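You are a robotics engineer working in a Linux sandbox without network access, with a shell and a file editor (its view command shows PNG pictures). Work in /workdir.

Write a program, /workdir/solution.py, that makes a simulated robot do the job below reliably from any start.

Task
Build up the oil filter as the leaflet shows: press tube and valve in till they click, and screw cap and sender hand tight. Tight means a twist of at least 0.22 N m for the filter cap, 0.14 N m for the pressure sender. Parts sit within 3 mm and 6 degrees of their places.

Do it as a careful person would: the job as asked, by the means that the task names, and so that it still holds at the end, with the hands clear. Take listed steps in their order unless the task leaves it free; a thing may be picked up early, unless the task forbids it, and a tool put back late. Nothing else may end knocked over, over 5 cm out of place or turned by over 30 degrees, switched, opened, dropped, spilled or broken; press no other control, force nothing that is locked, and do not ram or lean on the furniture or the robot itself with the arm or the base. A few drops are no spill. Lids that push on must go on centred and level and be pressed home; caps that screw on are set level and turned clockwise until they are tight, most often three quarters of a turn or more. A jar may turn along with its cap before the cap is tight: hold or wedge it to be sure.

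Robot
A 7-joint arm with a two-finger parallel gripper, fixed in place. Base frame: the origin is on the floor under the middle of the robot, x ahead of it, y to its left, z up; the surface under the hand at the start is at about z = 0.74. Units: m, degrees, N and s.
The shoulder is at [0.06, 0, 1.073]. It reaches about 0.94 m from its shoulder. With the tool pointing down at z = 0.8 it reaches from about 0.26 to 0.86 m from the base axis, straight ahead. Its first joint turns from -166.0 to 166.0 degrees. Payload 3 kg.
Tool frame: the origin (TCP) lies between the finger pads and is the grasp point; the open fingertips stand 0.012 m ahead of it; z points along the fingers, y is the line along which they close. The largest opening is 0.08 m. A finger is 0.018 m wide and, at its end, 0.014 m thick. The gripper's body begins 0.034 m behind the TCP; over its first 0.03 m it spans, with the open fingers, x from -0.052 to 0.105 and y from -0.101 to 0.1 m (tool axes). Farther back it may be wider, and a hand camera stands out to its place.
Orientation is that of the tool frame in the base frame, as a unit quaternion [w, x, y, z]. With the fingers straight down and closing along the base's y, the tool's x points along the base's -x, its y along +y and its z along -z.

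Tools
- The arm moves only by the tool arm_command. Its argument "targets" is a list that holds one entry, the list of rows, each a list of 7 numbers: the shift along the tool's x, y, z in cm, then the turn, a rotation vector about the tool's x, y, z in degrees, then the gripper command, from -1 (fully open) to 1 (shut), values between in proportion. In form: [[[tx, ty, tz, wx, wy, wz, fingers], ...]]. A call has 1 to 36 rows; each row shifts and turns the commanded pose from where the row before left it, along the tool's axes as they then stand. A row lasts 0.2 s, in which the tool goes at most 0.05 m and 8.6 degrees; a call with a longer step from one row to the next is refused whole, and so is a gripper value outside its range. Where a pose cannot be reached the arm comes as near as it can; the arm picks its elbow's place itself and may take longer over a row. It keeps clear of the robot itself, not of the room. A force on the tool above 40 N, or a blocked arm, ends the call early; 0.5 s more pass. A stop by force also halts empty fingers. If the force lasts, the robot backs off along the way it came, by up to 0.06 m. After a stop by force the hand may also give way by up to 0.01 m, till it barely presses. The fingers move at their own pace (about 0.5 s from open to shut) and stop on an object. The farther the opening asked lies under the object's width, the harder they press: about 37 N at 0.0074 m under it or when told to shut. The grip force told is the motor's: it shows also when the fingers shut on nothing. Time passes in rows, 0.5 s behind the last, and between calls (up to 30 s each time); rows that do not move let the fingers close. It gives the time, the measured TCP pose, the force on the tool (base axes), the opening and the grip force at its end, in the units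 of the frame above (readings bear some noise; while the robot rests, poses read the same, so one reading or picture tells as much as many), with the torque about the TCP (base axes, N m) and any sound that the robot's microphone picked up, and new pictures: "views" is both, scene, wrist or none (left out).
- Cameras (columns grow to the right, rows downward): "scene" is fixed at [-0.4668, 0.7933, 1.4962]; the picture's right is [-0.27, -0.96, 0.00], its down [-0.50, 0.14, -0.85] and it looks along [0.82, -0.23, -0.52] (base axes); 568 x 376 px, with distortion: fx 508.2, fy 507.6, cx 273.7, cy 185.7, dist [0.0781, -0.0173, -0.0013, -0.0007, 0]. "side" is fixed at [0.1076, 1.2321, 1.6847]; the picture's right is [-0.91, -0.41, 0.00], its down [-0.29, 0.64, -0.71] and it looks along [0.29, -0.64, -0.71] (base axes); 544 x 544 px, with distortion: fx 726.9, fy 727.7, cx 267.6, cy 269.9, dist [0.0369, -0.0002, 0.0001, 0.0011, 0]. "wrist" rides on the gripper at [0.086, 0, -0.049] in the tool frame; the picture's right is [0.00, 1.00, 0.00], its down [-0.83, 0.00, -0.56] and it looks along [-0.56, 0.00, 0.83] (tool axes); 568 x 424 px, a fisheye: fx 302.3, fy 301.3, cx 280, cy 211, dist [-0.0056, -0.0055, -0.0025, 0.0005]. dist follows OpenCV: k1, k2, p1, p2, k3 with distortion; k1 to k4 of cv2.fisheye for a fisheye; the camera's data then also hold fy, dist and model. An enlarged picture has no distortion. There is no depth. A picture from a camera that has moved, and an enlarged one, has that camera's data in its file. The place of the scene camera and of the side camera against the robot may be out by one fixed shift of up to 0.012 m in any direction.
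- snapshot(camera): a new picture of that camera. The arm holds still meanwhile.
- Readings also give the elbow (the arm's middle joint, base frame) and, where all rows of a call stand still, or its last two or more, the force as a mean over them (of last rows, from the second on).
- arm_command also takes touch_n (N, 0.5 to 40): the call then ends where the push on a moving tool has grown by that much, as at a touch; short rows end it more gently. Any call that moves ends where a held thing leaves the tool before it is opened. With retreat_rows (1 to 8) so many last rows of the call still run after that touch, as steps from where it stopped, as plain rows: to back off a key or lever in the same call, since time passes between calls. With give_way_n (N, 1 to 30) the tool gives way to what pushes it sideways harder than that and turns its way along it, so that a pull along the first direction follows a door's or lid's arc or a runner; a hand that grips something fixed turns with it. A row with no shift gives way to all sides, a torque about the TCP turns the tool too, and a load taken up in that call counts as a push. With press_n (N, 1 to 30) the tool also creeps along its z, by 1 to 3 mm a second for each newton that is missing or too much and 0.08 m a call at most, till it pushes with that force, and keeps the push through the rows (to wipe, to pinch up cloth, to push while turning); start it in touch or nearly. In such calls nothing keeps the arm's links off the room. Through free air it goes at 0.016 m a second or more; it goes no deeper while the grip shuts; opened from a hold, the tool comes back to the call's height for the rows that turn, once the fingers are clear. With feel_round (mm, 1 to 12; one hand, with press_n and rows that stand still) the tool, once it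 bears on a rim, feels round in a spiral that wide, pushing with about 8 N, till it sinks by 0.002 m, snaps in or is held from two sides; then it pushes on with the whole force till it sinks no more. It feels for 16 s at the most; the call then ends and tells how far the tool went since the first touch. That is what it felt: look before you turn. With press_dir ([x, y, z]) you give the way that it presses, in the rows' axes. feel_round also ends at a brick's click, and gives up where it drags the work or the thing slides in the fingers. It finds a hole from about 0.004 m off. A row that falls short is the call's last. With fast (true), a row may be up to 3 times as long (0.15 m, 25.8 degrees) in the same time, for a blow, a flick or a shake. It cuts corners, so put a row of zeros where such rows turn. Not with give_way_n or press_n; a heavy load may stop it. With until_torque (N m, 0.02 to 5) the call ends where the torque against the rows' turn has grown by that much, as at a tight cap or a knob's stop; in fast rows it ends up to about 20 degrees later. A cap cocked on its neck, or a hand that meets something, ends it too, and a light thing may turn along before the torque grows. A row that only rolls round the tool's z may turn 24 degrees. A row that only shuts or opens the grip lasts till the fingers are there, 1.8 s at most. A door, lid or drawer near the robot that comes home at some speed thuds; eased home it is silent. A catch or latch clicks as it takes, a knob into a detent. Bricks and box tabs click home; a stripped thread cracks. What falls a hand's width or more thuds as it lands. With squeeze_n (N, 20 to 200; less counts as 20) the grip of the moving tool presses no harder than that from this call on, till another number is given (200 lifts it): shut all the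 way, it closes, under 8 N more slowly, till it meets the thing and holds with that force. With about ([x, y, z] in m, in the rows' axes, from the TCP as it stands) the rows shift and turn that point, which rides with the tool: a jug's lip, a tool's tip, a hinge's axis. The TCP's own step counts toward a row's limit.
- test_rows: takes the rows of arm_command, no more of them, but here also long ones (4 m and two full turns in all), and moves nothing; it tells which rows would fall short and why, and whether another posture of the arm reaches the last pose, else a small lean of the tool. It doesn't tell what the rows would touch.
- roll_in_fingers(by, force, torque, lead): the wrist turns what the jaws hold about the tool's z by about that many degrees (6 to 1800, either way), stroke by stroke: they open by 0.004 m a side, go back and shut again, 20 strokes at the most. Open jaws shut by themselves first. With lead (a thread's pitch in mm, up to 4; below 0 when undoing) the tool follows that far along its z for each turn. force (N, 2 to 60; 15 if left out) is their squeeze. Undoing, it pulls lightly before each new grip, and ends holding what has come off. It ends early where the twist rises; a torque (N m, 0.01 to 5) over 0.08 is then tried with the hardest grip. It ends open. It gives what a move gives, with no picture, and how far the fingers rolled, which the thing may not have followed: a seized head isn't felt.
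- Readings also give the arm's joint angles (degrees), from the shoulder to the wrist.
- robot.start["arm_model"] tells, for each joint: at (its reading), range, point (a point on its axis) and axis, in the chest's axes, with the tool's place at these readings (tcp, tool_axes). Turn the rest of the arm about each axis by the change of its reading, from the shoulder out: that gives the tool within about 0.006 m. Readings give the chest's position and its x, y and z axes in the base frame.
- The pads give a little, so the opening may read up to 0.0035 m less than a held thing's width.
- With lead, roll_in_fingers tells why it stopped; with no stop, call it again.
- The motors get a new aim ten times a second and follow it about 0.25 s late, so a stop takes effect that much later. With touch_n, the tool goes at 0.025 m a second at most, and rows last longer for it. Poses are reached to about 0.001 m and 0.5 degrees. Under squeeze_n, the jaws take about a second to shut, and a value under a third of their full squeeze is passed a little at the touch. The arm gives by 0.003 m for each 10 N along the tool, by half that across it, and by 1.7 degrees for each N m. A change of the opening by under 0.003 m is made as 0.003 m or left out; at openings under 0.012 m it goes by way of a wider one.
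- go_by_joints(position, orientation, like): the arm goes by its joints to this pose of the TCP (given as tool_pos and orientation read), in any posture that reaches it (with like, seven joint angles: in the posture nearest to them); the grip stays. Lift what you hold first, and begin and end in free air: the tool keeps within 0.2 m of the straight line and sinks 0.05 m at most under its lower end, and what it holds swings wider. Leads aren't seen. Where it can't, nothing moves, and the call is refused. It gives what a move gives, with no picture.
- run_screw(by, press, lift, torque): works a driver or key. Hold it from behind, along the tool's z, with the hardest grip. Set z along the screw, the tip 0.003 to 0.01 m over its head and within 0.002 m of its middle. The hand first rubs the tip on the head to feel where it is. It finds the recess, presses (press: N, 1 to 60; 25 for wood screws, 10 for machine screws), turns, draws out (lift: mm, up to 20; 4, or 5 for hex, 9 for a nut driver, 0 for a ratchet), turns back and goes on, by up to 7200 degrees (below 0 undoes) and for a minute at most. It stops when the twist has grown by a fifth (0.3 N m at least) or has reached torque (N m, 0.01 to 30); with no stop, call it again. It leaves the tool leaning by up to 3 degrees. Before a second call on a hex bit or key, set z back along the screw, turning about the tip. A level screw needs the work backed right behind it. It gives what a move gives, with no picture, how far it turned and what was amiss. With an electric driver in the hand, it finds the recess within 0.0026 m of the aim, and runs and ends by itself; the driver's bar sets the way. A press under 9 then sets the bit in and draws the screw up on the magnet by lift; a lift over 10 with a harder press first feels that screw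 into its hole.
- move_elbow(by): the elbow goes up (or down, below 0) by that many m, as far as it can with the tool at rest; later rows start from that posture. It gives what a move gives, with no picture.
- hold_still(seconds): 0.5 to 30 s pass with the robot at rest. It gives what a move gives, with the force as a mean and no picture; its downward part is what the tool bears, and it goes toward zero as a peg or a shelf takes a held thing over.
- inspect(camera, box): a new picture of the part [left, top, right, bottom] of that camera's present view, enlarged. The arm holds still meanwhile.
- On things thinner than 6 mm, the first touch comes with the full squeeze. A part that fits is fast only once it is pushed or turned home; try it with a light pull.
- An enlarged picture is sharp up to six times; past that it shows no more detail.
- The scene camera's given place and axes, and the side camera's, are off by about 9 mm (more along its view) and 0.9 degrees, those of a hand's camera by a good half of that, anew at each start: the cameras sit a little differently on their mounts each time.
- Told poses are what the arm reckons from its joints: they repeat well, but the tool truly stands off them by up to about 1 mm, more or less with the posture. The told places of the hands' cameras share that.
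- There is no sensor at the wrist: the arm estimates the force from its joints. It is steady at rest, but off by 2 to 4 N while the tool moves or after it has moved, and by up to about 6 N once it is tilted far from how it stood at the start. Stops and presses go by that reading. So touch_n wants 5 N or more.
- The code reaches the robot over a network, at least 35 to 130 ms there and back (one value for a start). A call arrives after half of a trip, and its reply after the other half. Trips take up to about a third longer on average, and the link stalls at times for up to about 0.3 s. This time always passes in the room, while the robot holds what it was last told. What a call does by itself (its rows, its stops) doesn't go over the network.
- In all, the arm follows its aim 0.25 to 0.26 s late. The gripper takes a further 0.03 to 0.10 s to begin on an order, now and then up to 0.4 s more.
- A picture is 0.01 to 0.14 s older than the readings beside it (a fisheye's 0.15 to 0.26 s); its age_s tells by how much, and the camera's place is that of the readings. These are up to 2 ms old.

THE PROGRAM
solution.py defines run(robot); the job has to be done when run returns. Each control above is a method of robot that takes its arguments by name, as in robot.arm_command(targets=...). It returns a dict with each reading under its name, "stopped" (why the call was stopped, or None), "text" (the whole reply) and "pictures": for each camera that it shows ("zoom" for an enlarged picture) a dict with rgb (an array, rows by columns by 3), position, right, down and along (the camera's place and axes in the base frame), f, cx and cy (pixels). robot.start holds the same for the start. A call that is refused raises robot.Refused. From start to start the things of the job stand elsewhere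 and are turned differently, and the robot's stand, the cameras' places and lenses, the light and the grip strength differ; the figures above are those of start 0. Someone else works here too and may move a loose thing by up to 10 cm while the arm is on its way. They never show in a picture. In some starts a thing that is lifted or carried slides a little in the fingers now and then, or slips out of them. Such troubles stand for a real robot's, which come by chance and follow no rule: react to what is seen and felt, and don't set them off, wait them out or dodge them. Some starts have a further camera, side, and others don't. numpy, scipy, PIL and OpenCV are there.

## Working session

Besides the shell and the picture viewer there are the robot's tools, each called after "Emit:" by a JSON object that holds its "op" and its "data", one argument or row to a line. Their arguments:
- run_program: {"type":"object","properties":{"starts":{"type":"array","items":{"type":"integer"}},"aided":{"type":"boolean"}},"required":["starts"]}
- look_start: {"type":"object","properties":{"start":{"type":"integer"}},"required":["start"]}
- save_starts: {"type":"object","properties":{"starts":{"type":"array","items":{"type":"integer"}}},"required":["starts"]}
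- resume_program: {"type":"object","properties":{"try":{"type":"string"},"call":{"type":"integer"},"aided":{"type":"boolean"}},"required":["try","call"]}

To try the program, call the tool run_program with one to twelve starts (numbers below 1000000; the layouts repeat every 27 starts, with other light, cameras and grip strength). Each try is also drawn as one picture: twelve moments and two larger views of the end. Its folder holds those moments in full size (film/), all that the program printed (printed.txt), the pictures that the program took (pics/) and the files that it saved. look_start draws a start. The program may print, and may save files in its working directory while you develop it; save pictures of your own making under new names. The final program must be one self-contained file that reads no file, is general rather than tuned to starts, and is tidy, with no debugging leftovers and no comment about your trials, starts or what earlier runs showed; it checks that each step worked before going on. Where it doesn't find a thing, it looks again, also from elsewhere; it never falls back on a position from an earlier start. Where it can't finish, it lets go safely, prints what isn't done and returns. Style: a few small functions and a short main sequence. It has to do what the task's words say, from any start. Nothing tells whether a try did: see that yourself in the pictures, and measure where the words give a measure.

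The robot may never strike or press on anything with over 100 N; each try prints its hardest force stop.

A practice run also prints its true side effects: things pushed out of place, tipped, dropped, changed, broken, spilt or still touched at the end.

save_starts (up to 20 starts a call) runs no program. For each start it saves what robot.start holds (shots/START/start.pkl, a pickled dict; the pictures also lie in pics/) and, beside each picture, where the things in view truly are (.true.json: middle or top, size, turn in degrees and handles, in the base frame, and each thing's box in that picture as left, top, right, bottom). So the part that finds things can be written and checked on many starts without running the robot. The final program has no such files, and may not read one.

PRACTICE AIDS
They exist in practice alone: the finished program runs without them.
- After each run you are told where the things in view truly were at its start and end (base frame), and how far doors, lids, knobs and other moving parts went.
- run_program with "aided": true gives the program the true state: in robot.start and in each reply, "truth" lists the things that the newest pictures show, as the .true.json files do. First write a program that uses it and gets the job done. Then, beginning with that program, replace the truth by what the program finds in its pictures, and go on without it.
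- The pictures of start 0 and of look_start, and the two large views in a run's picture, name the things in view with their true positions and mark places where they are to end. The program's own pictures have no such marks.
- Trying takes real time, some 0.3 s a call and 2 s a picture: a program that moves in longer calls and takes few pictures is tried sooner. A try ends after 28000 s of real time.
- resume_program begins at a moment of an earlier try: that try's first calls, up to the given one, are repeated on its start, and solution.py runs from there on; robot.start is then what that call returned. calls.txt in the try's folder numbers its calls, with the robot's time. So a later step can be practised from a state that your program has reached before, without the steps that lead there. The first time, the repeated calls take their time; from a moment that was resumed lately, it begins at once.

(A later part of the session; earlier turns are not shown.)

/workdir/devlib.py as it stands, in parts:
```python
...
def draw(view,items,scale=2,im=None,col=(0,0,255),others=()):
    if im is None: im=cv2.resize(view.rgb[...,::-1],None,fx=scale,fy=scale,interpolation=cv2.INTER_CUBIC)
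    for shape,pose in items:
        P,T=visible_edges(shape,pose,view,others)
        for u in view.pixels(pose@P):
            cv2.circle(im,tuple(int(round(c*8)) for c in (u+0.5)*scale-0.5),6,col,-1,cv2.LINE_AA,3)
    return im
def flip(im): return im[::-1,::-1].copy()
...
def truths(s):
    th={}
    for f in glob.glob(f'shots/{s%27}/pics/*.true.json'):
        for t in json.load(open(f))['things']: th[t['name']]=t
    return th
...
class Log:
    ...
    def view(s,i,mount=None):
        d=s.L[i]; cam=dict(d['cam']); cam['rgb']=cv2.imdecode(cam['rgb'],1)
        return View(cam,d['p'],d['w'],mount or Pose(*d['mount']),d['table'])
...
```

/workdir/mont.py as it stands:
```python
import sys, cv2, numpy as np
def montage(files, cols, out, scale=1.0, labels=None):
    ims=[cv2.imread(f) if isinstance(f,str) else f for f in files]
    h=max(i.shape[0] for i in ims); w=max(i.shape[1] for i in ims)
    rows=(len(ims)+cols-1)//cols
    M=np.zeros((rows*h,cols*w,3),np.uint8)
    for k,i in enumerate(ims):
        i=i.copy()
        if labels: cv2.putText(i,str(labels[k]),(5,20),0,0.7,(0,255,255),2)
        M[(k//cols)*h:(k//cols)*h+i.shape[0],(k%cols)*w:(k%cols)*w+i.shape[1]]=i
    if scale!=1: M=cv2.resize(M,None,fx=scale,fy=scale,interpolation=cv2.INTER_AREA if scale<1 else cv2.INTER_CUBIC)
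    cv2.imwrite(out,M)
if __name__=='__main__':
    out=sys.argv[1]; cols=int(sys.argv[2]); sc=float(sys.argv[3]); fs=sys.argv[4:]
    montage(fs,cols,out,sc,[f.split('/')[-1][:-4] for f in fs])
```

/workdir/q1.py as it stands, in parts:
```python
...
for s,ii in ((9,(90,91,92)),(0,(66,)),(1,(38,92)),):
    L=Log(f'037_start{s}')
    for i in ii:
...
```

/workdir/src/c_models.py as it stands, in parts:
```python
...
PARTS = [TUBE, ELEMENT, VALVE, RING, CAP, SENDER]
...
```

```bash
cd /workdir && cat src/i_carry.py src/j_job.py dbg.py
```

```text
# ---------------------------------------------------------------- taking and carrying the parts

def easiest(arm, bench, pose, hold, opening, cloud, lift=HOVER):
    """The most comfortable tool pose with this hold on a round thing in this pose: its comfort, and the pose."""
    best = (-1.0, None)
    for spin in sorted(range(-180, 180, 10), key=abs):
        tool, cost = pose @ Pose(R=turn(Z, spin)) @ hold, abs(spin) / 1000
        if tool.z[2] < 0.1 and best[0] < 1 - cost:
            best = max(best, (comfort(arm, bench, tool, opening, cloud, lift) * (1 - cost), tool), key=lambda entry: entry[0])
    return best


def plan(arm, bench, part, holds, target):
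    """The best way to take the part and have it at the target: its comfort, and the tool's poses here and there."""
    best, pose, cloud = (0.0, None, None), squared(part, bench.places[part]), bench.cloud(part)
    for rank, hold in enumerate(holds):
        if best[0] < 0.9 - 0.03 * rank:
            ease, take = easiest(arm, bench, pose, hold, part.opening, cloud)
            if ease > best[0]:
                ease_there, give = easiest(arm, bench, squared(part, target), hold, part.width + 4 * MM, cloud)
                best = max(best, (min(ease, ease_there) * (1 - 0.03 * rank), take, give), key=lambda entry: entry[0])
    return best


def pick(arm, bench, part, take):
    """Takes the part with the tool in this pose, and lifts it."""
    pose = bench.places[part]
    arm.grip(OPEN)
    travel(arm, bench, take.shifted(HOVER * Z))
    view = arm.look(pose @ part.middle, 0.025 + 0.8 * part.radius)
    seen, edges = fit(part, pose, Pose(pose.p), (3, 3, 0, 0, 0, 0), [view], bench.others(part), (1, 1, 0, 0, 0, 0))
    debug("hover", edges, (seen.p - pose.p) * 1000, err(part, seen))
    if edges < 0.55:
        raise Trouble("it is no longer where it was")
    take = take.shifted(seen.p - pose.p)
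    arm.grip(part.opening)
    arm.line(take, 0.01, touch_n=8)
    if arm.pose.p[2] > take.p[2] + 3 * MM:
        raise Trouble("the hand met something")
    if arm.stopped:
        arm.ease_off()
    arm.grip(0, 20)
    debug("grip", arm.width, (arm.pose.p - take.p) * 1000, arm.force)
    if abs(arm.width - part.width) > 3 * MM:
        raise Trouble("the fingers did not close on it")
    arm.load, arm.held = part, arm.pose.inv @ seen
    arm.grip(0, part.squeeze)
    arm.shift(HOVER * Z, 0.015)
    check_load(arm)


def check_load(arm):
    if arm.width < arm.load.width / 2:
        arm.load = None
        raise Trouble("it slipped out of the fingers")


def see_load(arm, bench):
    """Measures how the part sits in the fingers. Returns how far the housing then seems off its place."""
    part, pose = arm.load, arm.pose @ arm.held
    check_load(arm)
    view = arm.look(pose @ (part.middle / 2), 0.035 + 0.8 * part.radius)
    seen, edges = fit(part, pose, arm.pose, (7, 0, 10, 0, 8, 0), [view], bench.others(part))
    housing = bench.places[HOUSING]
    there, found = align(HOUSING, housing, ANY_WAY[:2] / 10, [view], MM, [(part, seen), *bench.others(part, HOUSING)], 4)
    step = pose.step_to(seen).reshape(2, 3) @ arm.pose.R
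    debug("load", edges, "tool mm", step[0] * 1000, "deg", np.degrees(step[1])[:2], "housing", found, (there.p - housing.p)[:2] * 1000, err(part, seen))
    if edges < 0.5:
        raise Trouble("it is not seen in the fingers")
    arm.held = arm.pose.inv @ seen
    return (there.p - housing.p) * (found > 0.6)


def hold_at(arm, goal, **options):
    """Moves the load's origin to the goal's, and its axis onto the goal's."""
    now = arm.aim @ arm.held
    righted = Rotation.align_vectors([goal.z], [now.z])[0].as_matrix() @ now.R
    arm.line(Pose(goal.p, righted) @ arm.held.inv, 0.01, 3, **options)


def release(arm, opening):
    arm.ease_off()
    arm.load = None
    arm.grip(opening)


def put_down(arm, bench, tool):
    """Sets the load down with the tool in about this pose."""
    part = arm.load
    travel(arm, bench, tool.shifted(HOVER * Z))
    check_load(arm)
    arm.line(tool.shifted(-MM * Z), 0.01, touch_n=7)
    bench.places[part] = arm.pose @ arm.held
    release(arm, part.opening)
    arm.shift(HOVER * Z, 0.015)


# ---------------------------------------------------------------- freeing parts that are hemmed in

def hemmed_in(arm, bench, part):
    """Whether the part will be hard to take once those before it are in."""
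    earlier, pose = PARTS[:PARTS.index(part)], squared(part, bench.places[part])
    cloud = np.vstack([bench.cloud(part, *earlier), *[bench.seat(other) @ other.skin for other in earlier]])
    return all(easiest(arm, bench, pose, hold, part.opening, cloud)[0] < 0.25 for hold in part.holds)


def open_spots(bench, part, middle, reach):
    """Places on the table round a point, the most open and handy first."""
    cloud, cells = bench.cloud(part)[::7], bench.ground(middle, reach, 0.02)
    room = np.linalg.norm(cells[:, None, :2] - cloud[cloud[:, 2] > bench.height + 0.015, :2], axis=2).min(1)
    room = np.minimum(room, depth_in(bench.bounds, cells)).clip(0, 0.13)
    return cells[np.argsort(0.2 * np.abs(np.linalg.norm(cells[:, :2], axis=1) - 0.58) - room)]


def spare_holds(part):
    """Holds on a lying part that serve only to move it aside."""
    holds = [Pose([back, 0, part.holds[-2].p[2]], hand_axes(0, tilt) @ turn(Z, side))
             for tilt, side, back in product((-90, -110, -130, -70), (180, 0), (6 * MM, 11 * MM))]
    return [hold for hold in holds if PALM.distance(hold.inv @ part.skin).min() > 2 * MM]


def carry_aside(arm, bench, part):
    pose = squared(part, bench.places[part])
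    lying, spot = pose.z[2] < 0.7, open_spots(bench, part, bench.places[HOUSING].p, 0.26)[0]
    for yaw in (180, 120, -120):
        rest = Pose(spot, turn(Z, bearing(spot) + yaw - bearing(pose.z))) @ Pose(R=pose.R) @ Pose(-part.middle)
        rest = rest.shifted((spot[2] - (rest @ part.skin)[:, 2].min()) * Z)
        ease, take, give = plan(arm, bench, part, part.holds + spare_holds(part) * int(lying), rest)
        debug("aside", part.name, yaw, ease)
        if ease > 0.2:
            pick(arm, bench, part, take)
            return put_down(arm, bench, give)
    raise NoWay("the hand cannot get at it")


def drag_aside(arm, bench, part):
    """Draws the part out into the open under the tips of the shut fingers."""
    pose, cloud = bench.places[part], bench.cloud(part)
    skin = pose @ part.skin
    top = skin[skin[:, 2] > skin[:, 2].max() - 1.5 * MM].mean(0)
    tall = cloud[(cloud[:, 2] > skin[:, 2].min() + 4 * MM) & (np.linalg.norm(cloud - top, axis=1) < 0.2)]
    for spot in open_spots(bench, part, top, 0.1)[:40]:
        steps = np.linspace(0.05, 1, 20)[:, None] * (spot - top) * [1, 1, 0]
        if any(part.distance(pose.inv @ (tall - step)).min(initial=1) < -MM for step in steps):
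            continue
        passed = np.vstack([cloud[np.linalg.norm(cloud - top, axis=1) < 0.4] - step for step in steps[::4]])
        ease, tool = easiest(arm, bench, Pose(top, frame(Z, top)), FINGERTIPS, 0, np.vstack([cloud, passed]))
        debug("drag", part.name, ease, steps[-1])
        if ease > 0.1:
            touch_with_fingertips(arm, bench, tool)
            arm.shift(steps[-1], 4 * MM, press_n=6)
            return arm.shift(HOVER * Z, 0.015)
    raise NoWay("the hand cannot get at it")


def move_aside(arm, bench, part, guesses):
    measure(arm, bench, part, guesses)
    try:
        carry_aside(arm, bench, part)
    except NoWay:
        if arm.load:
            raise
        drag_aside(arm, bench, part)


# ---------------------------------------------------------------- putting the parts in

def load_height(arm, bench):
    return (arm.pose @ arm.held).p[2] - bench.height


def line_up(arm, bench, give):
    """Brings the load over its seat, and down to just above where it goes in."""
    part, seat = arm.load, bench.seat(arm.load)
    tops = [(pose @ shape.outline)[:, 2].max() for shape, pose in bench.others(part)
            if np.linalg.norm((pose.p - seat.p)[:2]) < 0.01]
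    clear = max(tops + [bench.height + part.mouth]) + 0.018
    travel(arm, bench, give.shifted((clear - (give @ arm.held).p[2]) * Z))
    for height in (clear, bench.height + part.mouth + 5 * MM):
        hold_at(arm, Pose([*seat.p[:2], height]), touch_n=8)
        if arm.stopped and load_height(arm, bench) > part.mouth + 0.01:
            raise Trouble("it met something on its way")
        seat = bench.seat(part).shifted(see_load(arm, bench))
        hold_at(arm, Pose([*seat.p[:2], height]))


def lower(arm, bench):
    """Lowers the load till it bears, and feels for the hole if it is on the rim."""
    part, arm.clicked = arm.load, False
    arm.shift((part.seat[2] - 8 * MM - load_height(arm, bench)) * Z, 3 * MM, touch_n=7)
    debug("lowered", load_height(arm, bench) * 1000, arm.force, arm.clicked)
    if load_height(arm, bench) > part.sits:
        arm.press(8, feel_round=4)
        debug("felt", load_height(arm, bench) * 1000, arm.force, arm.stopped, arm.pose.p)
    check_load(arm)
    if load_height(arm, bench) > part.sits:
        raise Trouble("it did not go in")


def press_till_click(arm):
    """Presses down harder and harder, but no further once the hand skids aside."""
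    start = arm.pose.p
    for force in (12, 18, 24, 30, None):
        if arm.clicked or np.linalg.norm((arm.pose.p - start)[:2]) > 2.5 * MM:
            break
        if force:
            arm.press(force)
        else:
            arm.shift(-0.02 * Z, 3 * MM)
        debug(" press", force, arm.force, arm.pose.p * 1000, arm.clicked)


def drop_ring(arm, bench):
    """Lets the ring go just over the element, where the fingers end, and sees that it falls."""
    arm.shift((RING.mouth - load_height(arm, bench)) * Z, 3 * MM)
    pose = arm.pose @ arm.held
    release(arm, RING.width + 4 * MM)
    for _ in range(8):
        clings = likeness(RING, pose, lattice([-0.003] * 3, [0.004] * 3, 0.003).reshape(-1, 3), [arm.look(pose.p, 0.07)], 300).max()
        debug("clings", clings)
        if clings < 0.3:
            return
        arm.follow([arm.aim.shifted(0.006 * Z), arm.aim] * 4)


def set_in(arm, bench, give):
    """Sets the load on its seat, presses it home if it is one that clicks, and lets go."""
    part = arm.load
    line_up(arm, bench, give)
    if part is RING:
        drop_ring(arm, bench)
    else:
        lower(arm, bench)
        if part in CLICKING:
            press_till_click(arm)
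        release(arm, min(OPEN, part.opening + 0.012))
        debug("released", arm.force, (arm.pose.p - arm.aim.p) * 1000)
    bench.places[part] = bench.seat(part)
    arm.shift(HOVER * Z, 0.012)


def push_home(arm, bench, part):
    """Presses a part that stands too high on its seat with the tips of the shut fingers."""
    top = bench.places[part] @ (2 * part.middle)
    tool = easiest(arm, bench, Pose(top, frame(Z, top)), FINGERTIPS, 0, bench.cloud(part))[1]
    if tool is None:
        raise NoWay("the hand cannot get at it")
    arm.clicked = False
    touch_with_fingertips(arm, bench, tool)
    press_till_click(arm)
    arm.shift(HOVER * Z, 0.012)


# ---------------------------------------------------------------- screwing

class Thread:
    """How a part is screwed: the hold and the opening round it, the pitch (m), and the twist to end with (N m)."""

    def __init__(self, hold, opening, pitch, twist):
        self.hold, self.opening, self.pitch, self.twist = hold, opening, pitch, twist


CLICKING = (TUBE, VALVE)
THREADS = {CAP: Thread(Pose(0.067 * Z, hand_axes(0)), OPEN, 3 * MM, 0.55),
           SENDER: Thread(Pose(0.027 * Z, hand_axes(0, -40)), 0.04, 1.6 * MM, 0.45)}


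def stroke_yaws(arm, bench, part):
    """The longest run of yaws, clockwise, through which the hand can turn the part."""
    thread, cloud, runs = THREADS[part], bench.cloud(part), [[]]
    yaws = range(360, 0, -8)
    free = [comfort(arm, bench, bench.seat(part) @ Pose(R=turn(Z, yaw)) @ thread.hold, thread.opening, cloud, 0.02) > 0.5
            for yaw in yaws]
    for yaw, fine in zip([*yaws] * 2, free * 2):
        runs = runs[:-1] + [runs[-1] + [yaw]] if fine else runs + [[]]
    run = max(runs, key=len)[:35]
    debug("stroke", run[:1], len(run), bearing(bench.places[HOUSING].R[:, 0]))
    if len(run) < 8:
        raise NoWay("there is no room to turn it")
    return run


def tighten(arm, thread, idle):
    """Turns on by small steps; whether the twist grew enough, or the stalled hexagon began to prise the fingers open."""
    narrowest = arm.width
    for _ in range(28):
        arm.line(Pose(arm.aim.p, turn(Z, -2) @ arm.aim.R), spin=1.01, rest=2)
        narrowest = min(narrowest, arm.width)
        debug("   creep", arm.torque[2] - idle, arm.width, arm.force)
        if arm.torque[2] - idle > thread.twist or arm.width > narrowest + 1.5 * MM:
            return True
    return False


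def screw(arm, bench, part):
    """Turns the part down stroke by stroke; whether it came tight."""
    thread, seat, yaws = THREADS[part], bench.seat(part), stroke_yaws(arm, bench, part)
    height, sink = bench.places[part].p[2] - seat.p[2], thread.pitch * 8 / 360

    def tools(heights):
        return [seat @ Pose(max(z, 0) * Z, turn(Z, yaw)) @ thread.hold for yaw, z in zip(yaws, heights)]

    arm.grip(thread.opening)
    travel(arm, bench, tools([height + HOVER])[0])
    arm.line(tools([height])[0], 0.01, touch_n=8)
    if arm.stopped:
        raise Trouble("the hand met something")
    stiff = tight = False
    for _ in range(int((height + 1.5 * thread.pitch) / sink / (len(yaws) - 1)) + 4):
        idle = arm.torque[2]
        arm.grip(0)
        if arm.width < thread.opening / 2:
            raise Trouble("the fingers did not close on it")
        if stiff:
            tight, stiff = tighten(arm, thread, idle), False
        else:
            arm.follow(tools(height - sink * np.arange(len(yaws))), until_torque=0.35)
            stiff = bool(arm.stopped)
        turned = int((yaws[0] - bearing(-arm.aim.R[:, 0]) + 12) % 360 - 12) // 8
        height -= sink * turned
        debug(" stroke", turned * 8, height * 1000, arm.width, arm.force, arm.torque[2], (arm.stopped or "")[:50])
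        closed = arm.torque[2]
        arm.grip(thread.opening)
        if tight:
            debug(" twist", closed - arm.torque[2])
            break
        arm.follow(tools([height] * (max(turned, 0) + 1))[::-1])
    arm.shift(HOVER * Z, 0.012)
    return tight


# ---------------------------------------------------------------- the job

ATTEMPTS = 8


def look_over(arm, bench, part):
    """Finds the part and those that come after it; from more places if it is not seen at first."""
    loose = PARTS[PARTS.index(part):]
    arm.grip(OPEN)
    found = survey(bench, loose, overview(arm, bench, bench.missed), 0.6 if bench.missed else 0.4)
    return {other: poses for other, poses in found.items() if poses}


def fetch(arm, bench, part):
    """Takes up the part, after moving aside what is hemmed in. Returns the tool's pose for setting it in."""
    found = look_over(arm, bench, part)
    for other in found:
        while other in found and other is not RING and bench.moves[other] < 3 and hemmed_in(arm, bench, other):
            bench.moves[other] += 1
            with suppress(NoWay):
                move_aside(arm, bench, other, found[other])
            found = look_over(arm, bench, part)
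    bench.missed = True
    measure(arm, bench, part, found.get(part, []))
    bench.missed = False
    rise = (part.mouth if part is RING else part.sits) - part.seat[2]
    ease, take, give = plan(arm, bench, part, part.holds, bench.seat(part).shifted(rise * Z))
    debug("plan", ease, take and (bearing(-take.R[:, 0]), angle_between(take.z, -Z), bearing(-give.R[:, 0]), angle_between(give.z, -Z)))
    if take is None:
        raise NoWay("the hand cannot get at it")
    pick(arm, bench, part, take)
    return give


def let_go(arm, bench):
    """Puts back what the hand carries, and lifts the hand clear."""
    if arm.load and arm.width > arm.load.width / 2:
        with suppress(Trouble):
            arm.shift(HOVER * Z, 0.012)
            return put_down(arm, bench, bench.places[arm.load] @ arm.held.inv)
    release(arm, min(OPEN, arm.width + 0.012))
    arm.shift(HOVER * Z, 0.012)


def install(arm, bench, part):
    """Gets the part onto its seat and fast, looking at it after each attempt; whether that worked."""
    height, tight = None, False
    for _ in range(ATTEMPTS):
        debug("=====", part.name, height, tight, "t", time.time() - T0)
        try:
            if height is None:
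                set_in(arm, bench, fetch(arm, bench, part))
            elif part in THREADS:
                tight = screw(arm, bench, part)
            else:
                push_home(arm, bench, part)
        except (Trouble, arm.robot.Refused) as trouble:
            print(f"{part.name}: {trouble}")
            debug("TROUBLE", trouble, arm.stopped)
            let_go(arm, bench)
        with suppress(Trouble):
            height = height_over_seat(arm, bench, part)
        if height is not None and height < 1.5 * MM and (tight or part not in THREADS):
            return True
    return False


def main(robot):
    arm = Arm(robot)
    bench, left = Bench(arm), list(PARTS)
    try:
        find_housing(arm, bench)
        while left and install(arm, bench, left[0]):
            left.pop(0)
    except Trouble as trouble:
        print(trouble)
    print("not done: " + ", ".join(part.name for part in left) if left else "the filter is built up")


# ---- development logging
import pickle, time, sys
np.set_printoptions(precision=2, suppress=True, linewidth=170)
LOG = []
T0 = time.time()
_look = Arm.look
def _logged(self, at=None, radius=None):
    v = _look(self, at, radius)
    cam = dict(v.lens); cam['rgb'] = cv2.imencode('.png', v.rgb)[1]
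    f = sys._getframe(1)
    LOG.append(dict(tag=f.f_code.co_name, by=f.f_back.f_code.co_name, cam=cam, p=v.tool.p, w=v.opening, table=v.table,
                    mount=(self.mount.p, self.mount.R), truth=dict(TRUTH), held=self.load and (self.held.p, self.held.R), load=self.load and self.load.name,
                    places={NAME(k): (p.p, p.R) for k, p in BENCH[0].places.items()}))
    debug('  [pic %d %s]' % (len(LOG) - 1, LOG[-1]['tag']), end='')
    return v
Arm.look = _logged
BENCH = []
_init = Bench.__init__
def _binit(self, arm):
    _init(self, arm); BENCH.append(self)
Bench.__init__ = _binit
def NAME(k): return 'housing' if k is HOUSING else 'board' if k is BOARD else k.name
_note = Arm.note
def _noted(self, reply):
    _note(self, reply)
    if reply.get('heard') or 'heard' in reply['text']: debug('  HEARD', reply.get('heard'), 't', reply['t'])
    if reply['stopped'] and 'as much as was asked' not in reply['stopped']: debug('  STOP', reply['stopped'][:110], 't', reply['t'], self.force)
Arm.note = _noted
def debug(*a, end='\n'):
    print(*[round(float(x),3) if isinstance(x,(float,np.floating)) else x for x in a],file=DBG,flush=True,end=end)
DBG=open('debug.txt','w')
TRUTH = {}
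def err(part, pose):
    t = TRUTH.get(part.name)
    return '' if t is None else 'ERR %s tilt %.1f/%s' % (((pose @ part.middle - t['centre']) * 1000).round(1), angle_between(pose.z, Z), t.get('tilt'))
class Spy:
    def __init__(self, robot): self.r = robot; self.start = robot.start; self.Refused = robot.Refused
    def __getattr__(self, name):
        def call(**k):
            reply = getattr(self.r, name)(**k)
            if name in ('inspect', 'snapshot'):
                TRUTH.clear(); TRUTH.update({t['name']: t for t in reply.get('truth') or []})
            return reply
        return call
def run(robot):
    try:
        main(Spy(robot))
    finally:
        pickle.dump(dict(views=LOG), open('log.pkl', 'wb')); debug('time',time.time()-T0)
```

```bash
cd /workdir && ls && cat dev.py devlib.py q4.py p14.py dl.sh errs.py && ls tries* | head -80
```

```text
cal0.pkl
dbg.py
debug.txt
dev.py
devlib.py
dl.sh
e1.py
errs.py
exp_common.py
exp_fmt.py
exp_run.sh
g1.py
g2.py
g3.py
g3b.py
g4.py
k1.py
k2.py
k3.py
k4.py
lib0.py
mk.sh
mont.py
p1.py
p10.py
p11.py
p12.py
p13.py
p14.py
p15.py
p16.py
p17.py
p2.py
p3.py
p4.py
p5.py
p6.py
p7.py
p8.py
p9.py
pics
prof
q1.py
q2.py
q3.py
q4.py
q5.py
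q6.py
runs
shots
solution.py
src
src_old
start0
summ.py
t1.py
v
import pickle,glob,json,time,os,sys
for f in sorted(glob.glob('src/[a-k]_*.py')): exec(compile(open(f).read(),f,'exec'))
from mont import montage
np.set_printoptions(precision=2,suppress=True,linewidth=170)
exec(open('devlib.py').read())
def table_of(rgb):
    t=tones(rgb).reshape(-1,3); return np.median(t[t[:,1]+t[:,2]>0.35],axis=0)
def draw(view,items,scale=2,im=None,col=(0,0,255),others=()):
    if im is None: im=cv2.resize(view.rgb[...,::-1],None,fx=scale,fy=scale,interpolation=cv2.INTER_CUBIC)
    for shape,pose in items:
        P,T=visible_edges(shape,pose,view,others)
        for u in view.pixels(pose@P):
            cv2.circle(im,tuple(int(round(c*8)) for c in (u+0.5)*scale-0.5),6,col,-1,cv2.LINE_AA,3)
    return im
def flip(im): return im[::-1,::-1].copy()
def startview(s):
    d=pickle.load(open(f'shots/{s}/start.pkl','rb')); p=d['pictures']['wrist']
    return View(p,d['tool_pos'],0.08,CAMERA,table_of(p['rgb']))
PAL=dict(wood=(90,130,170),white=(255,255,255),grey=(130,130,130),black=(20,20,20),navy=(130,50,0),blue=(255,150,0),green=(0,255,0),cream=(255,150,255),amber=(0,230,255),brown=(0,0,200),spring=(200,255,200))
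def classes(v): return np.uint8(v.colours@np.array([PAL[k] for k in COLOURS]))
def truths(s):
    th={}
    for f in glob.glob(f'shots/{s%27}/pics/*.true.json'):
        for t in json.load(open(f))['things']: th[t['name']]=t
    return th
def backproject(view,uv,z):
    from scipy.optimize import least_squares
    c=view.camera; g=c.p+c.z*(z-c.p[2])/c.z[2]
    r=least_squares(lambda x:view.pixels(np.r_[x,z])-uv,g[:2]); return np.r_[r.x,z]
H0=Pose([0.44139,0.49112,0.73955],turn(Z,-44.44))
M0=CAMERA.nudged(np.array([-4.38,-3.92,1.86,-3.41,4.92,-7.43])*MM)
def debug(*a): print(*[round(float(x),3) if isinstance(x,(float,np.floating)) else x for x in a])
def load(path):
    D=pickle.load(open(path+'/log.pkl','rb'))
    D['views']=[(d['tag'],View(d['cam'],d['p'],d['w'],Pose(*d['mount']),d['table'])) for d in D['views']]
    return D
class FakeRobot:
    def __init__(s,k): s.start=pickle.load(open(f'shots/{k%27}/start.pkl','rb')); s.start.setdefault('stopped',None); s.start.setdefault('text','')
def survey_of(s):
    run=glob.glob(f'runs/03[34]_start{s}')[-1]; D=load(run)
    if os.path.exists(run+'/cal.pkl'): H,M=[Pose(*a) for a in pickle.load(open(run+'/cal.pkl','rb'))]
    else: H=Pose(*D['housing']); v=D['views'][-1][1]; M=v.tool.inv@v.camera
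    V=[v for t,v in D['views'] if t=='overview']
    for v in V: v.camera=v.tool@M
    return H,M,V

def oldlog(path):
    L=pickle.load(open(path+'/log.pkl','rb')); T=startview(0).table
    return [(d['tag'],View(d['cam'],d['p'],round(d['w'],3),M0,T)) for d in L]
FREE=np.diag([.005,.005,.003,.05,.05,.05])

BYNAME={p.name:p for p in PARTS}; BYNAME.update(housing=HOUSING,board=BOARD)
class Log:
    def __init__(s,run):
        s.path=glob.glob(f'runs/{run}')[0] if not os.path.exists(run) else run
        s.L=pickle.load(open(s.path+'/log.pkl','rb'))['views']
    def view(s,i,mount=None):
        d=s.L[i]; cam=dict(d['cam']); cam['rgb']=cv2.imdecode(cam['rgb'],1)
        return View(cam,d['p'],d['w'],mount or Pose(*d['mount']),d['table'])
    def places(s,i): return {BYNAME[k]:Pose(*p) for k,p in s.L[i]['places'].items()}
    def held(s,i): return Pose(*s.L[i]['held'])
    def load(s,i): return BYNAME.get(s.L[i]['load'])
    def bench(s,i):
        b=Bench.__new__(Bench); b.places=s.places(i); b.height=b.places[HOUSING].p[2]; b.clutter=np.zeros((0,3)); b.moves=dict.fromkeys(PARTS,0); b.missed=False
        b.bounds=ConvexHull(np.array([[-2,-2],[2,-2],[2,2],[-2,2.]])); return b
    def show(s,i,scale=1):
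        v=s.view(i); items=[(k,p) for k,p in s.places(i).items() if k is not s.load(i)]
        if s.load(i): items.append((s.load(i),v.tool@s.held(i)))
        im=None
        for k,p in items: im=draw(v,[(k,p)],scale,im,others=[o for o in items if o[0] is not k])
        return flip(im if im is not None else draw(v,[],scale))
def err(*a): return ''
exec(open('dev.py').read())
import io
for s in [int(a) for a in sys.argv[1:]]:
    H,M,V=survey_of(s); th=truths(s)
    arm=Arm(FakeRobot(s)); b=Bench(arm); b.height=H.p[2]; b.places[HOUSING]=H
    t=time.time(); out=[]
    debug=lambda *a: out.append(a)
    survey(b,PARTS,V,0.4)
    print('--',s,'%.0fs'%(time.time()-t),*['%s %s e%.0f'%(a[1].split()[-1],[x[0] for x in a[2:]],np.linalg.norm(a[2][2]-np.array(th[a[1]]['centre'])*1e3) if a[1] in th and len(a)>2 else -1) for a in out if a[0]=='survey'])
exec(open('dev.py').read())
def bench_of(s):
    H,M,V=survey_of(s); th=truths(s)
    arm=Arm(FakeRobot(s)); b=Bench(arm); b.height=H.p[2]; b.places[HOUSING]=H
    for v in V: b.widen(v)
    pl,b.clutter=pickle.load(open(f'v/sv{s}.pkl','rb')); b.places={k:Pose(*pl[i]) for i,k in enumerate([HOUSING,BOARD]+PARTS)}
    return arm,b,H
def why(arm,b,tool,op,cloud):
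    q=arm.kin.posture(tool)
    return f"palm {min(b.gap(PALM,tool.shifted(h*Z),cloud) for h in (0,.02,.04,.06))*1e3:.0f} fing {b.gap(fingers(op),tool,cloud)*1e3:.1f} "+('noIK' if q is None else f"m {arm.kin.margin(q):.0f} arm {b.arm_room(arm.kin.chain(q)[1],cloud)*1e3:.0f}")
if __name__=='__main__':
  for s,part in ((4,SENDER),(22,SENDER),(7,CAP)):
    arm,b,H=bench_of(s); p=squared(part,b.places[part]); print(s,(p@part.middle-H.p)[2]*1e3,angle_between(p.z,Z),bearing(p.z))
    for h in part.holds: print('  ',why(arm,b,p@h,part.opening,b.cloud(part)))
  for k in PARTS[:5]: b.places[k]=b.seat(k)
  for h in SENDER.holds[:3]:
    print([ (sp,why(arm,b,squared(SENDER,seat_target(b,SENDER))@Pose(R=turn(Z,sp))@h,0.023,b.cloud(SENDER))) for sp in range(-180,180,30)])
# compact debug log
f=$(ls -d runs/$1 | tail -1)/debug.txt
sed -E 's/  \[pic ([0-9]+) [a-z_]+\]/#\1 /g; s/array//g; s/ +/ /g; s/np.float64//g' $f | grep -v -E "${2:-^(#[0-9]+ )*(survey|board| ?cal|spot)}" | cut -c1-230
import re,sys,glob,numpy as np,collections
R=collections.defaultdict(list)
for f in sorted(glob.glob(f'runs/{sys.argv[1]}_start*/debug.txt')):
    part=None
    for l in open(f):
        m=re.match(r'.*===== (\w+ \w+)',l)
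        if m: part=m[1]
        m=re.search(r'\](measure|hover|load|seat) (.*)ERR \[([^\]]*)\] tilt ([\d.]+)/(\d+)',l)
        if m:
            p=part
            if m[1] in('measure','seat'): p=' '.join(m[2].split()[:2])
            if m[1]=='measure': cur=p
            if m[1]=='hover': p=cur
            e=np.array(m[3].split(),float); sc=float(re.findall(r'\d\.\d+',m[2])[1 if m[1]=='measure' else 0])
            R[m[1],p].append([*e,float(m[4])-float(m[5]),sc])
np.set_printoptions(precision=2,suppress=True,linewidth=200)
for k in sorted(R):
    A=np.array(R[k]); ok=np.abs(A[:,:3]).max(1)<6; B=A[ok]
    if len(B): print(k,len(A),'bad',(~ok).sum(),A[~ok,4],'xy med/max %.1f/%.1f'%(np.median(np.hypot(B[:,0],B[:,1])),np.hypot(B[:,0],B[:,1]).max()),'z %.1f±%.1f'%(B[:,2].mean(),B[:,2].std()),'tilt max %.1f'%np.abs(B[:,3]).max(),'score min/med %.2f/%.2f'%(B[:,4].min(),np.median(B[:,4])))ls: cannot access 'tries*': No such file or directory
```

View /workdir/start0/pics/000_side.png

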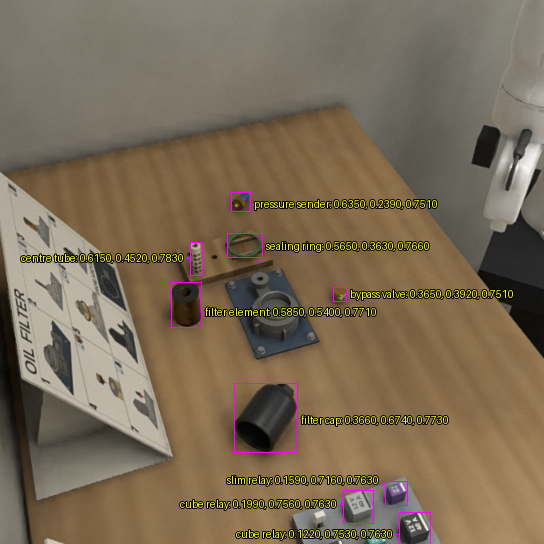

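```bash
cd /workdir && ls runs | tail -20; ls shots | wc -l; cat > z1.py <<'E'
exec(open('dev.py').read())
for s in range(27):
    th=truths(s)
    print(s,*['%s(%s t%s)'%(n.split()[-1],' '.join('%.0f'%(c*1000) for c in th[n]['centre']),th[n].get('tilt')) if n in th else n+'?' for n in [p.name for p in PARTS]])
print(truths(0).keys()); print(truths(0)['pressure sender'])
E
python z1.py
```

```text
034_start2
034_start22
034_start5
034_start6
034_start7
035_start0
036_start0
037_start0
037_start1
037_start10
037_start11
037_start2
037_start3
037_start4
037_start5
037_start6
037_start7
037_start8
037_start9
038_start0
27
0 tube(615 452 783 t0) element(585 540 771 t0) valve(365 392 751 t0) ring(565 363 766 t0) cap(366 674 773 t90) sender(635 239 751 t96)
1 tube(679 333 783 t0) element(357 433 771 t0) valve(518 553 751 t0) ring(597 272 766 t0) cap(597 496 773 t90) sender(783 242 751 t96)
2 tube(652 496 783 t0) element(420 742 771 t0) valve(351 555 751 t0) ring(598 410 766 t0) cap(589 569 773 t90) sender(581 319 751 t96)
3 tube(721 422 783 t0) element(374 585 771 t0) valve(784 304 751 t0) ring(668 335 766 t0) cap(530 615 773 t90) sender(460 366 751 t96)
4 tube(625 -245 783 t0) element(762 66 771 t0) valve(697 47 751 t0) ring(530 -281 766 t0) cap(683 171 773 t90) sender(630 84 751 t96)
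5 tube(683 346 783 t0) element(404 445 771 t0) valve(626 548 751 t0) ring(629 260 766 t0) cap(455 579 773 t90) sender(584 526 751 t96)
6 tube(616 463 783 t0) element(280 530 771 t0) valve(461 581 757 t0) ring(569 373 766 t0) cap(383 750 773 t90) sender(429 534 757 t96)
7 tube(745 380 783 t0) element(403 433 771 t0) valve(501 322 751 t0) ring(681 300 766 t0) cap(587 597 773 t90) sender(669 555 751 t96)
8 tube(650 443 783 t0) element(346 788 771 t0) valve(480 503 757 t0) ring(576 373 766 t0) cap(333 658 773 t90) sender(496 619 751 t96)
9 tube(646 365 783 t0) element(385 614 771 t0) valve(489 588 751 t0) ring(601 274 766 t0) cap(628 493 773 t90) sender(438 270 751 t96)
10 tube(686 432 783 t0) element(353 745 771 t0) valve(485 424 751 t0) ring(687 330 766 t0) cap(457 713 773 t90) sender(618 470 751 t96)
11 tube(721 422 783 t0) element(487 343 771 t0) valve(573 331 751 t0) ring(668 335 766 t0) cap(446 615 773 t90) sender(794 311 751 t96)
12 tube(542 335 783 t0) element(495 756 771 t0) valve(574 502 751 t0) ring(526 235 766 t0) cap(306 645 773 t90) sender(379 448 752 t91)
13 tube(649 -223 783 t0) element(718 20 771 t0) valve(733 -294 751 t0) ring(570 -288 766 t0) cap(673 187 773 t90) sender(505 100 751 t96)
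14 tube(599 486 783 t0) element(491 661 771 t0) valve(613 581 751 t0) ring(542 402 766 t0) cap(272 755 773 t90) sender(647 536 751 t96)
15 tube(654 464 783 t0) element(320 600 771 t0) valve(731 520 751 t0) ring(638 364 766 t0) cap(599 603 773 t90) sender(468 381 751 t96)
16 tube(700 325 783 t0) element(238 489 771 t0) valve(563 503 751 t0) ring(626 255 766 t0) cap(391 287 773 t90) sender(805 249 751 t96)
17 tube(727 398 783 t0) element(480 699 771 t0) valve(649 524 751 t0) ring(668 315 766 t0) cap(516 573 773 t90) sender(760 178 751 t96)
18 tube(614 429 783 t0) element(599 609 771 t0) valve(462 677 751 t0) ring(568 338 766 t0) cap(331 421 773 t90) sender(516 438 751 t96)
19 tube(642 487 783 t0) element(400 754 771 t0) valve(508 597 751 t90) ring(552 440 766 t0) cap(350 513 773 t90) sender(478 667 751 t96)
20 tube(635 -203 783 t0) element(707 194 771 t0) valve(679 85 751 t0) ring(537 -176 766 t0) cap(581 158 773 t90) sender(454 -28 751 t96)
21 tube(681 494 783 t0) element(599 600 771 t0) valve(690 313 751 t0) ring(639 401 766 t0) cap(363 718 773 t90) sender(386 452 751 t96)
22 tube(597 401 783 t0) element(418 725 771 t0) valve(481 528 757 t0) ring(576 301 766 t0) cap(227 396 773 t90) sender(640 481 751 t96)
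23 tube(609 -263 783 t0) element(739 -104 771 t0) valve(756 71 751 t0) ring(507 -257 766 t0) cap(468 -29 773 t90) sender(515 58 751 t96)
24 tube(616 374 783 t0) element(289 466 771 t0) valve(332 535 751 t0) ring(596 275 766 t0) cap(489 621 773 t90) sender(733 393 751 t96)
25 tube(523 478 783 t0) element(300 541 771 t0) valve(553 664 751 t0) ring(495 380 766 t0) cap(461 693 773 t90) sender(467 587 757 t96)
26 tube(579 382 783 t0) element(577 492 771 t0) valve(535 552 751 t0) ring(546 285 766 t0) cap(373 611 773 t90) sender(690 393 751 t96)
dict_keys(['filter element', 'sealing ring', 'centre tube', 'bypass valve', 'filter cap', 'pressure sender', 'slim relay', 'cube relay'])
{'name': 'pressure sender', 'centre': [0.635, 0.239, 0.751], 'size': [0.028, 0.024, 0.049], 'yaw': -2.0, 'tilt': 96, 'foot_top_z': [0.737, 0.766], 'box': [347, 179, 365, 190]}
```

```bash
cd /workdir && for s in 1 5 7; do echo "######## $s"; sh dl.sh 037_start$s | grep -E "=====|TROUBLE|aside|drag|STOP|plan" | cut -c1-150 | head -50; done
```

```text
######## 1
===== centre tube None False t 71.556
aside filter cap 180 0.94
plan 1.0 (26.09166764143307, 0.0, 43.68074158382322, 0.0)
===== filter element None False t 589.466
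plan 0.922 (50.45021941923892, 0.0, 43.68074158382322, 0.0)
===== bypass valve None False t 832.011
aside pressure sender 180 0.852
TROUBLE the fingers did not close on it None
===== bypass valve None False t 975.941
aside pressure sender 180 0.85
aside pressure sender 180 0.904
plan 0.921 (26.823397240165185, 19.999999999999993, 43.68074158382323, 19.999999999999993)
===== sealing ring None False t 1441.583
plan 0.45 (104.47332074528336, 0.0, 93.68074158382322, 0.0)
===== filter cap None False t 1604.155
plan 0.619 (65.94577096594139, 19.999917373699883, -26.31925841617678, 70.0)
===== filter cap 0.008 False t 1778.219
 STOP stopped in row 33: the torque grew by the amount asked; the commanded pose is now the measured one t 684.8 [-1. -1.2 3.3]
 STOP stopped in row 33: the torque grew by the amount asked; the commanded pose is now the measured one t 781.9 [0. 1.8 0.8]
===== pressure sender None False t 2095.174
plan 0.221 (35.54300305909216, 18.40315914466683, -103.20922998650961, 78.0)
 STOP stopped in row 6: it sank and bears again, or is held from two sides; the commanded pose is now the measured o t 863.1 [ 2.1 -1.2 0.1]
TROUBLE it did not go in stopped in row 6: it sank and bears again, or is held from two sides; the commanded pose is now the measured one
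===== pressure sender None False t 2228.833
plan 0.0 None
TROUBLE the hand cannot get at it None
===== pressure sender None False t 2292.09
plan 0.0 None
TROUBLE the hand cannot get at it None
===== pressure sender None False t 2350.786
plan 0.0 None
TROUBLE the hand cannot get at it None
===== pressure sender None False t 2411.131
plan 0.0 None
TROUBLE the hand cannot get at it None
===== pressure sender None False t 2466.277
plan 0.0 None
TROUBLE the hand cannot get at it None
===== pressure sender None False t 2514.736
plan 0.0 None
TROUBLE the hand cannot get at it None
===== pressure sender None False t 2562.405
plan 0.0 None
TROUBLE the hand cannot get at it None
######## 5
===== centre tube None False t 73.81
aside pressure sender 180 0.059
aside pressure sender 120 0.059
aside pressure sender -120 0.059
drag pressure sender 0.98 [ 0.08 -0.04 -0. ]
aside pressure sender 180 0.0
aside pressure sender 120 0.0
aside pressure sender -120 0.0
drag pressure sender 1.0 [ 0. -0.02 -0. ]
 STOP stopped in row 9: the force on the tool passed its limit at 40 N (the readings are from after the stop); the c t 170.4 [0.8 0. 3.5]
aside pressure sender 180 0.0
aside pressure sender 120 0.0
aside pressure sender -120 0.0
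drag pressure sender 1.0 [ 0.02 -0.02 -0. ]
aside bypass valve 180 0.401
plan 1.0 (26.803884883503066, 0.0, 39.812194722626664, 0.0)
===== filter element None False t 1144.288
plan 0.997 (47.70965801515069, 0.0, 39.812194722626664, 0.0)
===== bypass valve None False t 1346.187
plan 1.0 (33.49059376612259, 0.0, 39.812194722626664, 0.0)
===== sealing ring None False t 1525.149
plan 0.525 (-37.57124865882612, 0.0, 69.81219472262666, 0.0)
===== filter cap None False t 1685.459
plan 0.623 (8.774228793635473, 19.777311323849755, 159.81219472262666, 70.0)
===== filter cap 0.008 False t 1839.127
 STOP stopped in row 35: the torque grew by the amount asked; the commanded pose is now the measured one t 759.5 [-0.2 -0.1 1.2]
===== pressure sender None False t 2033.345
plan 0.0 None
TROUBLE the hand cannot get at it None
===== pressure sender None False t 2098.533
plan 0.0 None
TROUBLE the hand cannot get at it None
===== pressure sender None False t 2165.145
plan 0.0 None
TROUBLE the hand cannot get at it None
===== pressure sender None False t 2227.629
plan 0.0 None
TROUBLE the hand cannot get at it None
===== pressure sender None False t 2299.806
plan 0.0 None
TROUBLE the hand cannot get at it None
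===== pressure sender None False t 2372.109
plan 0.0 None
TROUBLE the hand cannot get at it None
===== pressure sender None False t 2438.144
plan 0.0 None
TROUBLE the hand cannot get at it None
===== pressure sender None False t 2492.828
plan 0.0 None
TROUBLE the hand cannot get at it None
######## 7
===== centre tube None False t 69.311
aside filter cap 180 0.94
aside pressure sender 180 0.763
 STOP stopped in row 1: the force on the tool passed its limit at 40 N (the readings are from after the stop); the c t 168.2 [ 0.1 0.1 -0.2]
plan 1.0 (27.17091127972845, 0.0, 43.91787522924021, 0.0)
===== filter element None False t 718.991
plan 0.897 (47.10395897537823, 0.0, 43.91787522924021, 0.0)
TROUBLE it is no longer where it was None
===== filter element None False t 903.443
plan 0.895 (52.257236963202736, 0.0, 43.91787522924021, 0.0)
===== bypass valve None False t 1121.372
plan 1.0 (32.77547490575791, 0.0, 43.91787522924021, 0.0)
===== sealing ring None False t 1298.916
plan 0.427 (-46.13281386528658, 0.0, 43.91787522924021, 0.0)
TROUBLE the fingers did not close on it None
===== sealing ring None False t 1430.079
plan 0.427 (-45.11756290186483, 0.0, 43.91787522924021, 0.0)
===== filter cap None False t 1574.515
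plan 0.607 (62.31189991609582, 20.126711775076313, 123.91787522924021, 70.0)
===== filter cap 0.007 False t 1748.126
 STOP stopped in row 6: the torque grew by the amount asked; the commanded pose is now the measured one t 718.0 [0.1 0.1 1.2]
 STOP stopped in row 25: the torque grew by the amount asked; the commanded pose is now the measured one t 771.8 [-1.6 1.5 -0.2]
===== pressure sender None False t 2133.928
plan 0.443 (37.10124309011025, 17.78419997011905, -82.49167724907068, 78.0)
===== pressure sender None False t 2254.436
aside pressure sender 180 0.0
aside pressure sender 120 0.0
aside pressure sender -120 0.0
aside pressure sender 180 0.0
aside pressure sender 120 0.0
aside pressure sender -120 0.0
plan 0.0 None
TROUBLE the hand cannot get at it None
===== pressure sender None False t 2453.005
plan 0.0 None
TROUBLE the hand cannot get at it None
===== pressure sender None False t 2508.978
plan 0.0 None
TROUBLE the hand cannot get at it None
===== pressure sender None False t 2564.179
plan 0.0 None
TROUBLE the hand cannot get at it None
===== pressure sender None False t 2613.859
plan 0.0 None
TROUBLE the hand cannot get at it None
===== pressure sender None False t 2665.164
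plan 0.0 None
TROUBLE the hand cannot get at it None
===== pressure sender None False t 2719.998
plan 0.0 None
```

```bash
cd /workdir && cat mont.py && cat > z2.py <<'E'
exec(open('dev.py').read())
ims=[]
for s in (1,5,6,7,8,2):
    L=Log(f'037_start{s}')
    i=[k for k,d in enumerate(L.L) if d['tag']=='overview'][1]
    im=flip(draw(L.view(i),[],1)); cv2.putText(im,str(s),(10,30),0,1,(0,255,0),2); ims.append(im)
cv2.imwrite('v/a.png',np.vstack([np.hstack(ims[:3]),np.hstack(ims[3:])]))
E
python z2.py
```

```text
import sys, cv2, numpy as np
def montage(files, cols, out, scale=1.0, labels=None):
    ims=[cv2.imread(f) if isinstance(f,str) else f for f in files]
    h=max(i.shape[0] for i in ims); w=max(i.shape[1] for i in ims)
    rows=(len(ims)+cols-1)//cols
    M=np.zeros((rows*h,cols*w,3),np.uint8)
    for k,i in enumerate(ims):
        i=i.copy()
        if labels: cv2.putText(i,str(labels[k]),(5,20),0,0.7,(0,255,255),2)
        M[(k//cols)*h:(k//cols)*h+i.shape[0],(k%cols)*w:(k%cols)*w+i.shape[1]]=i
    if scale!=1: M=cv2.resize(M,None,fx=scale,fy=scale,interpolation=cv2.INTER_AREA if scale<1 else cv2.INTER_CUBIC)
    cv2.imwrite(out,M)
if __name__=='__main__':
    out=sys.argv[1]; cols=int(sys.argv[2]); sc=float(sys.argv[3]); fs=sys.argv[4:]
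    montage(fs,cols,out,sc,[f.split('/')[-1][:-4] for f in fs])
```

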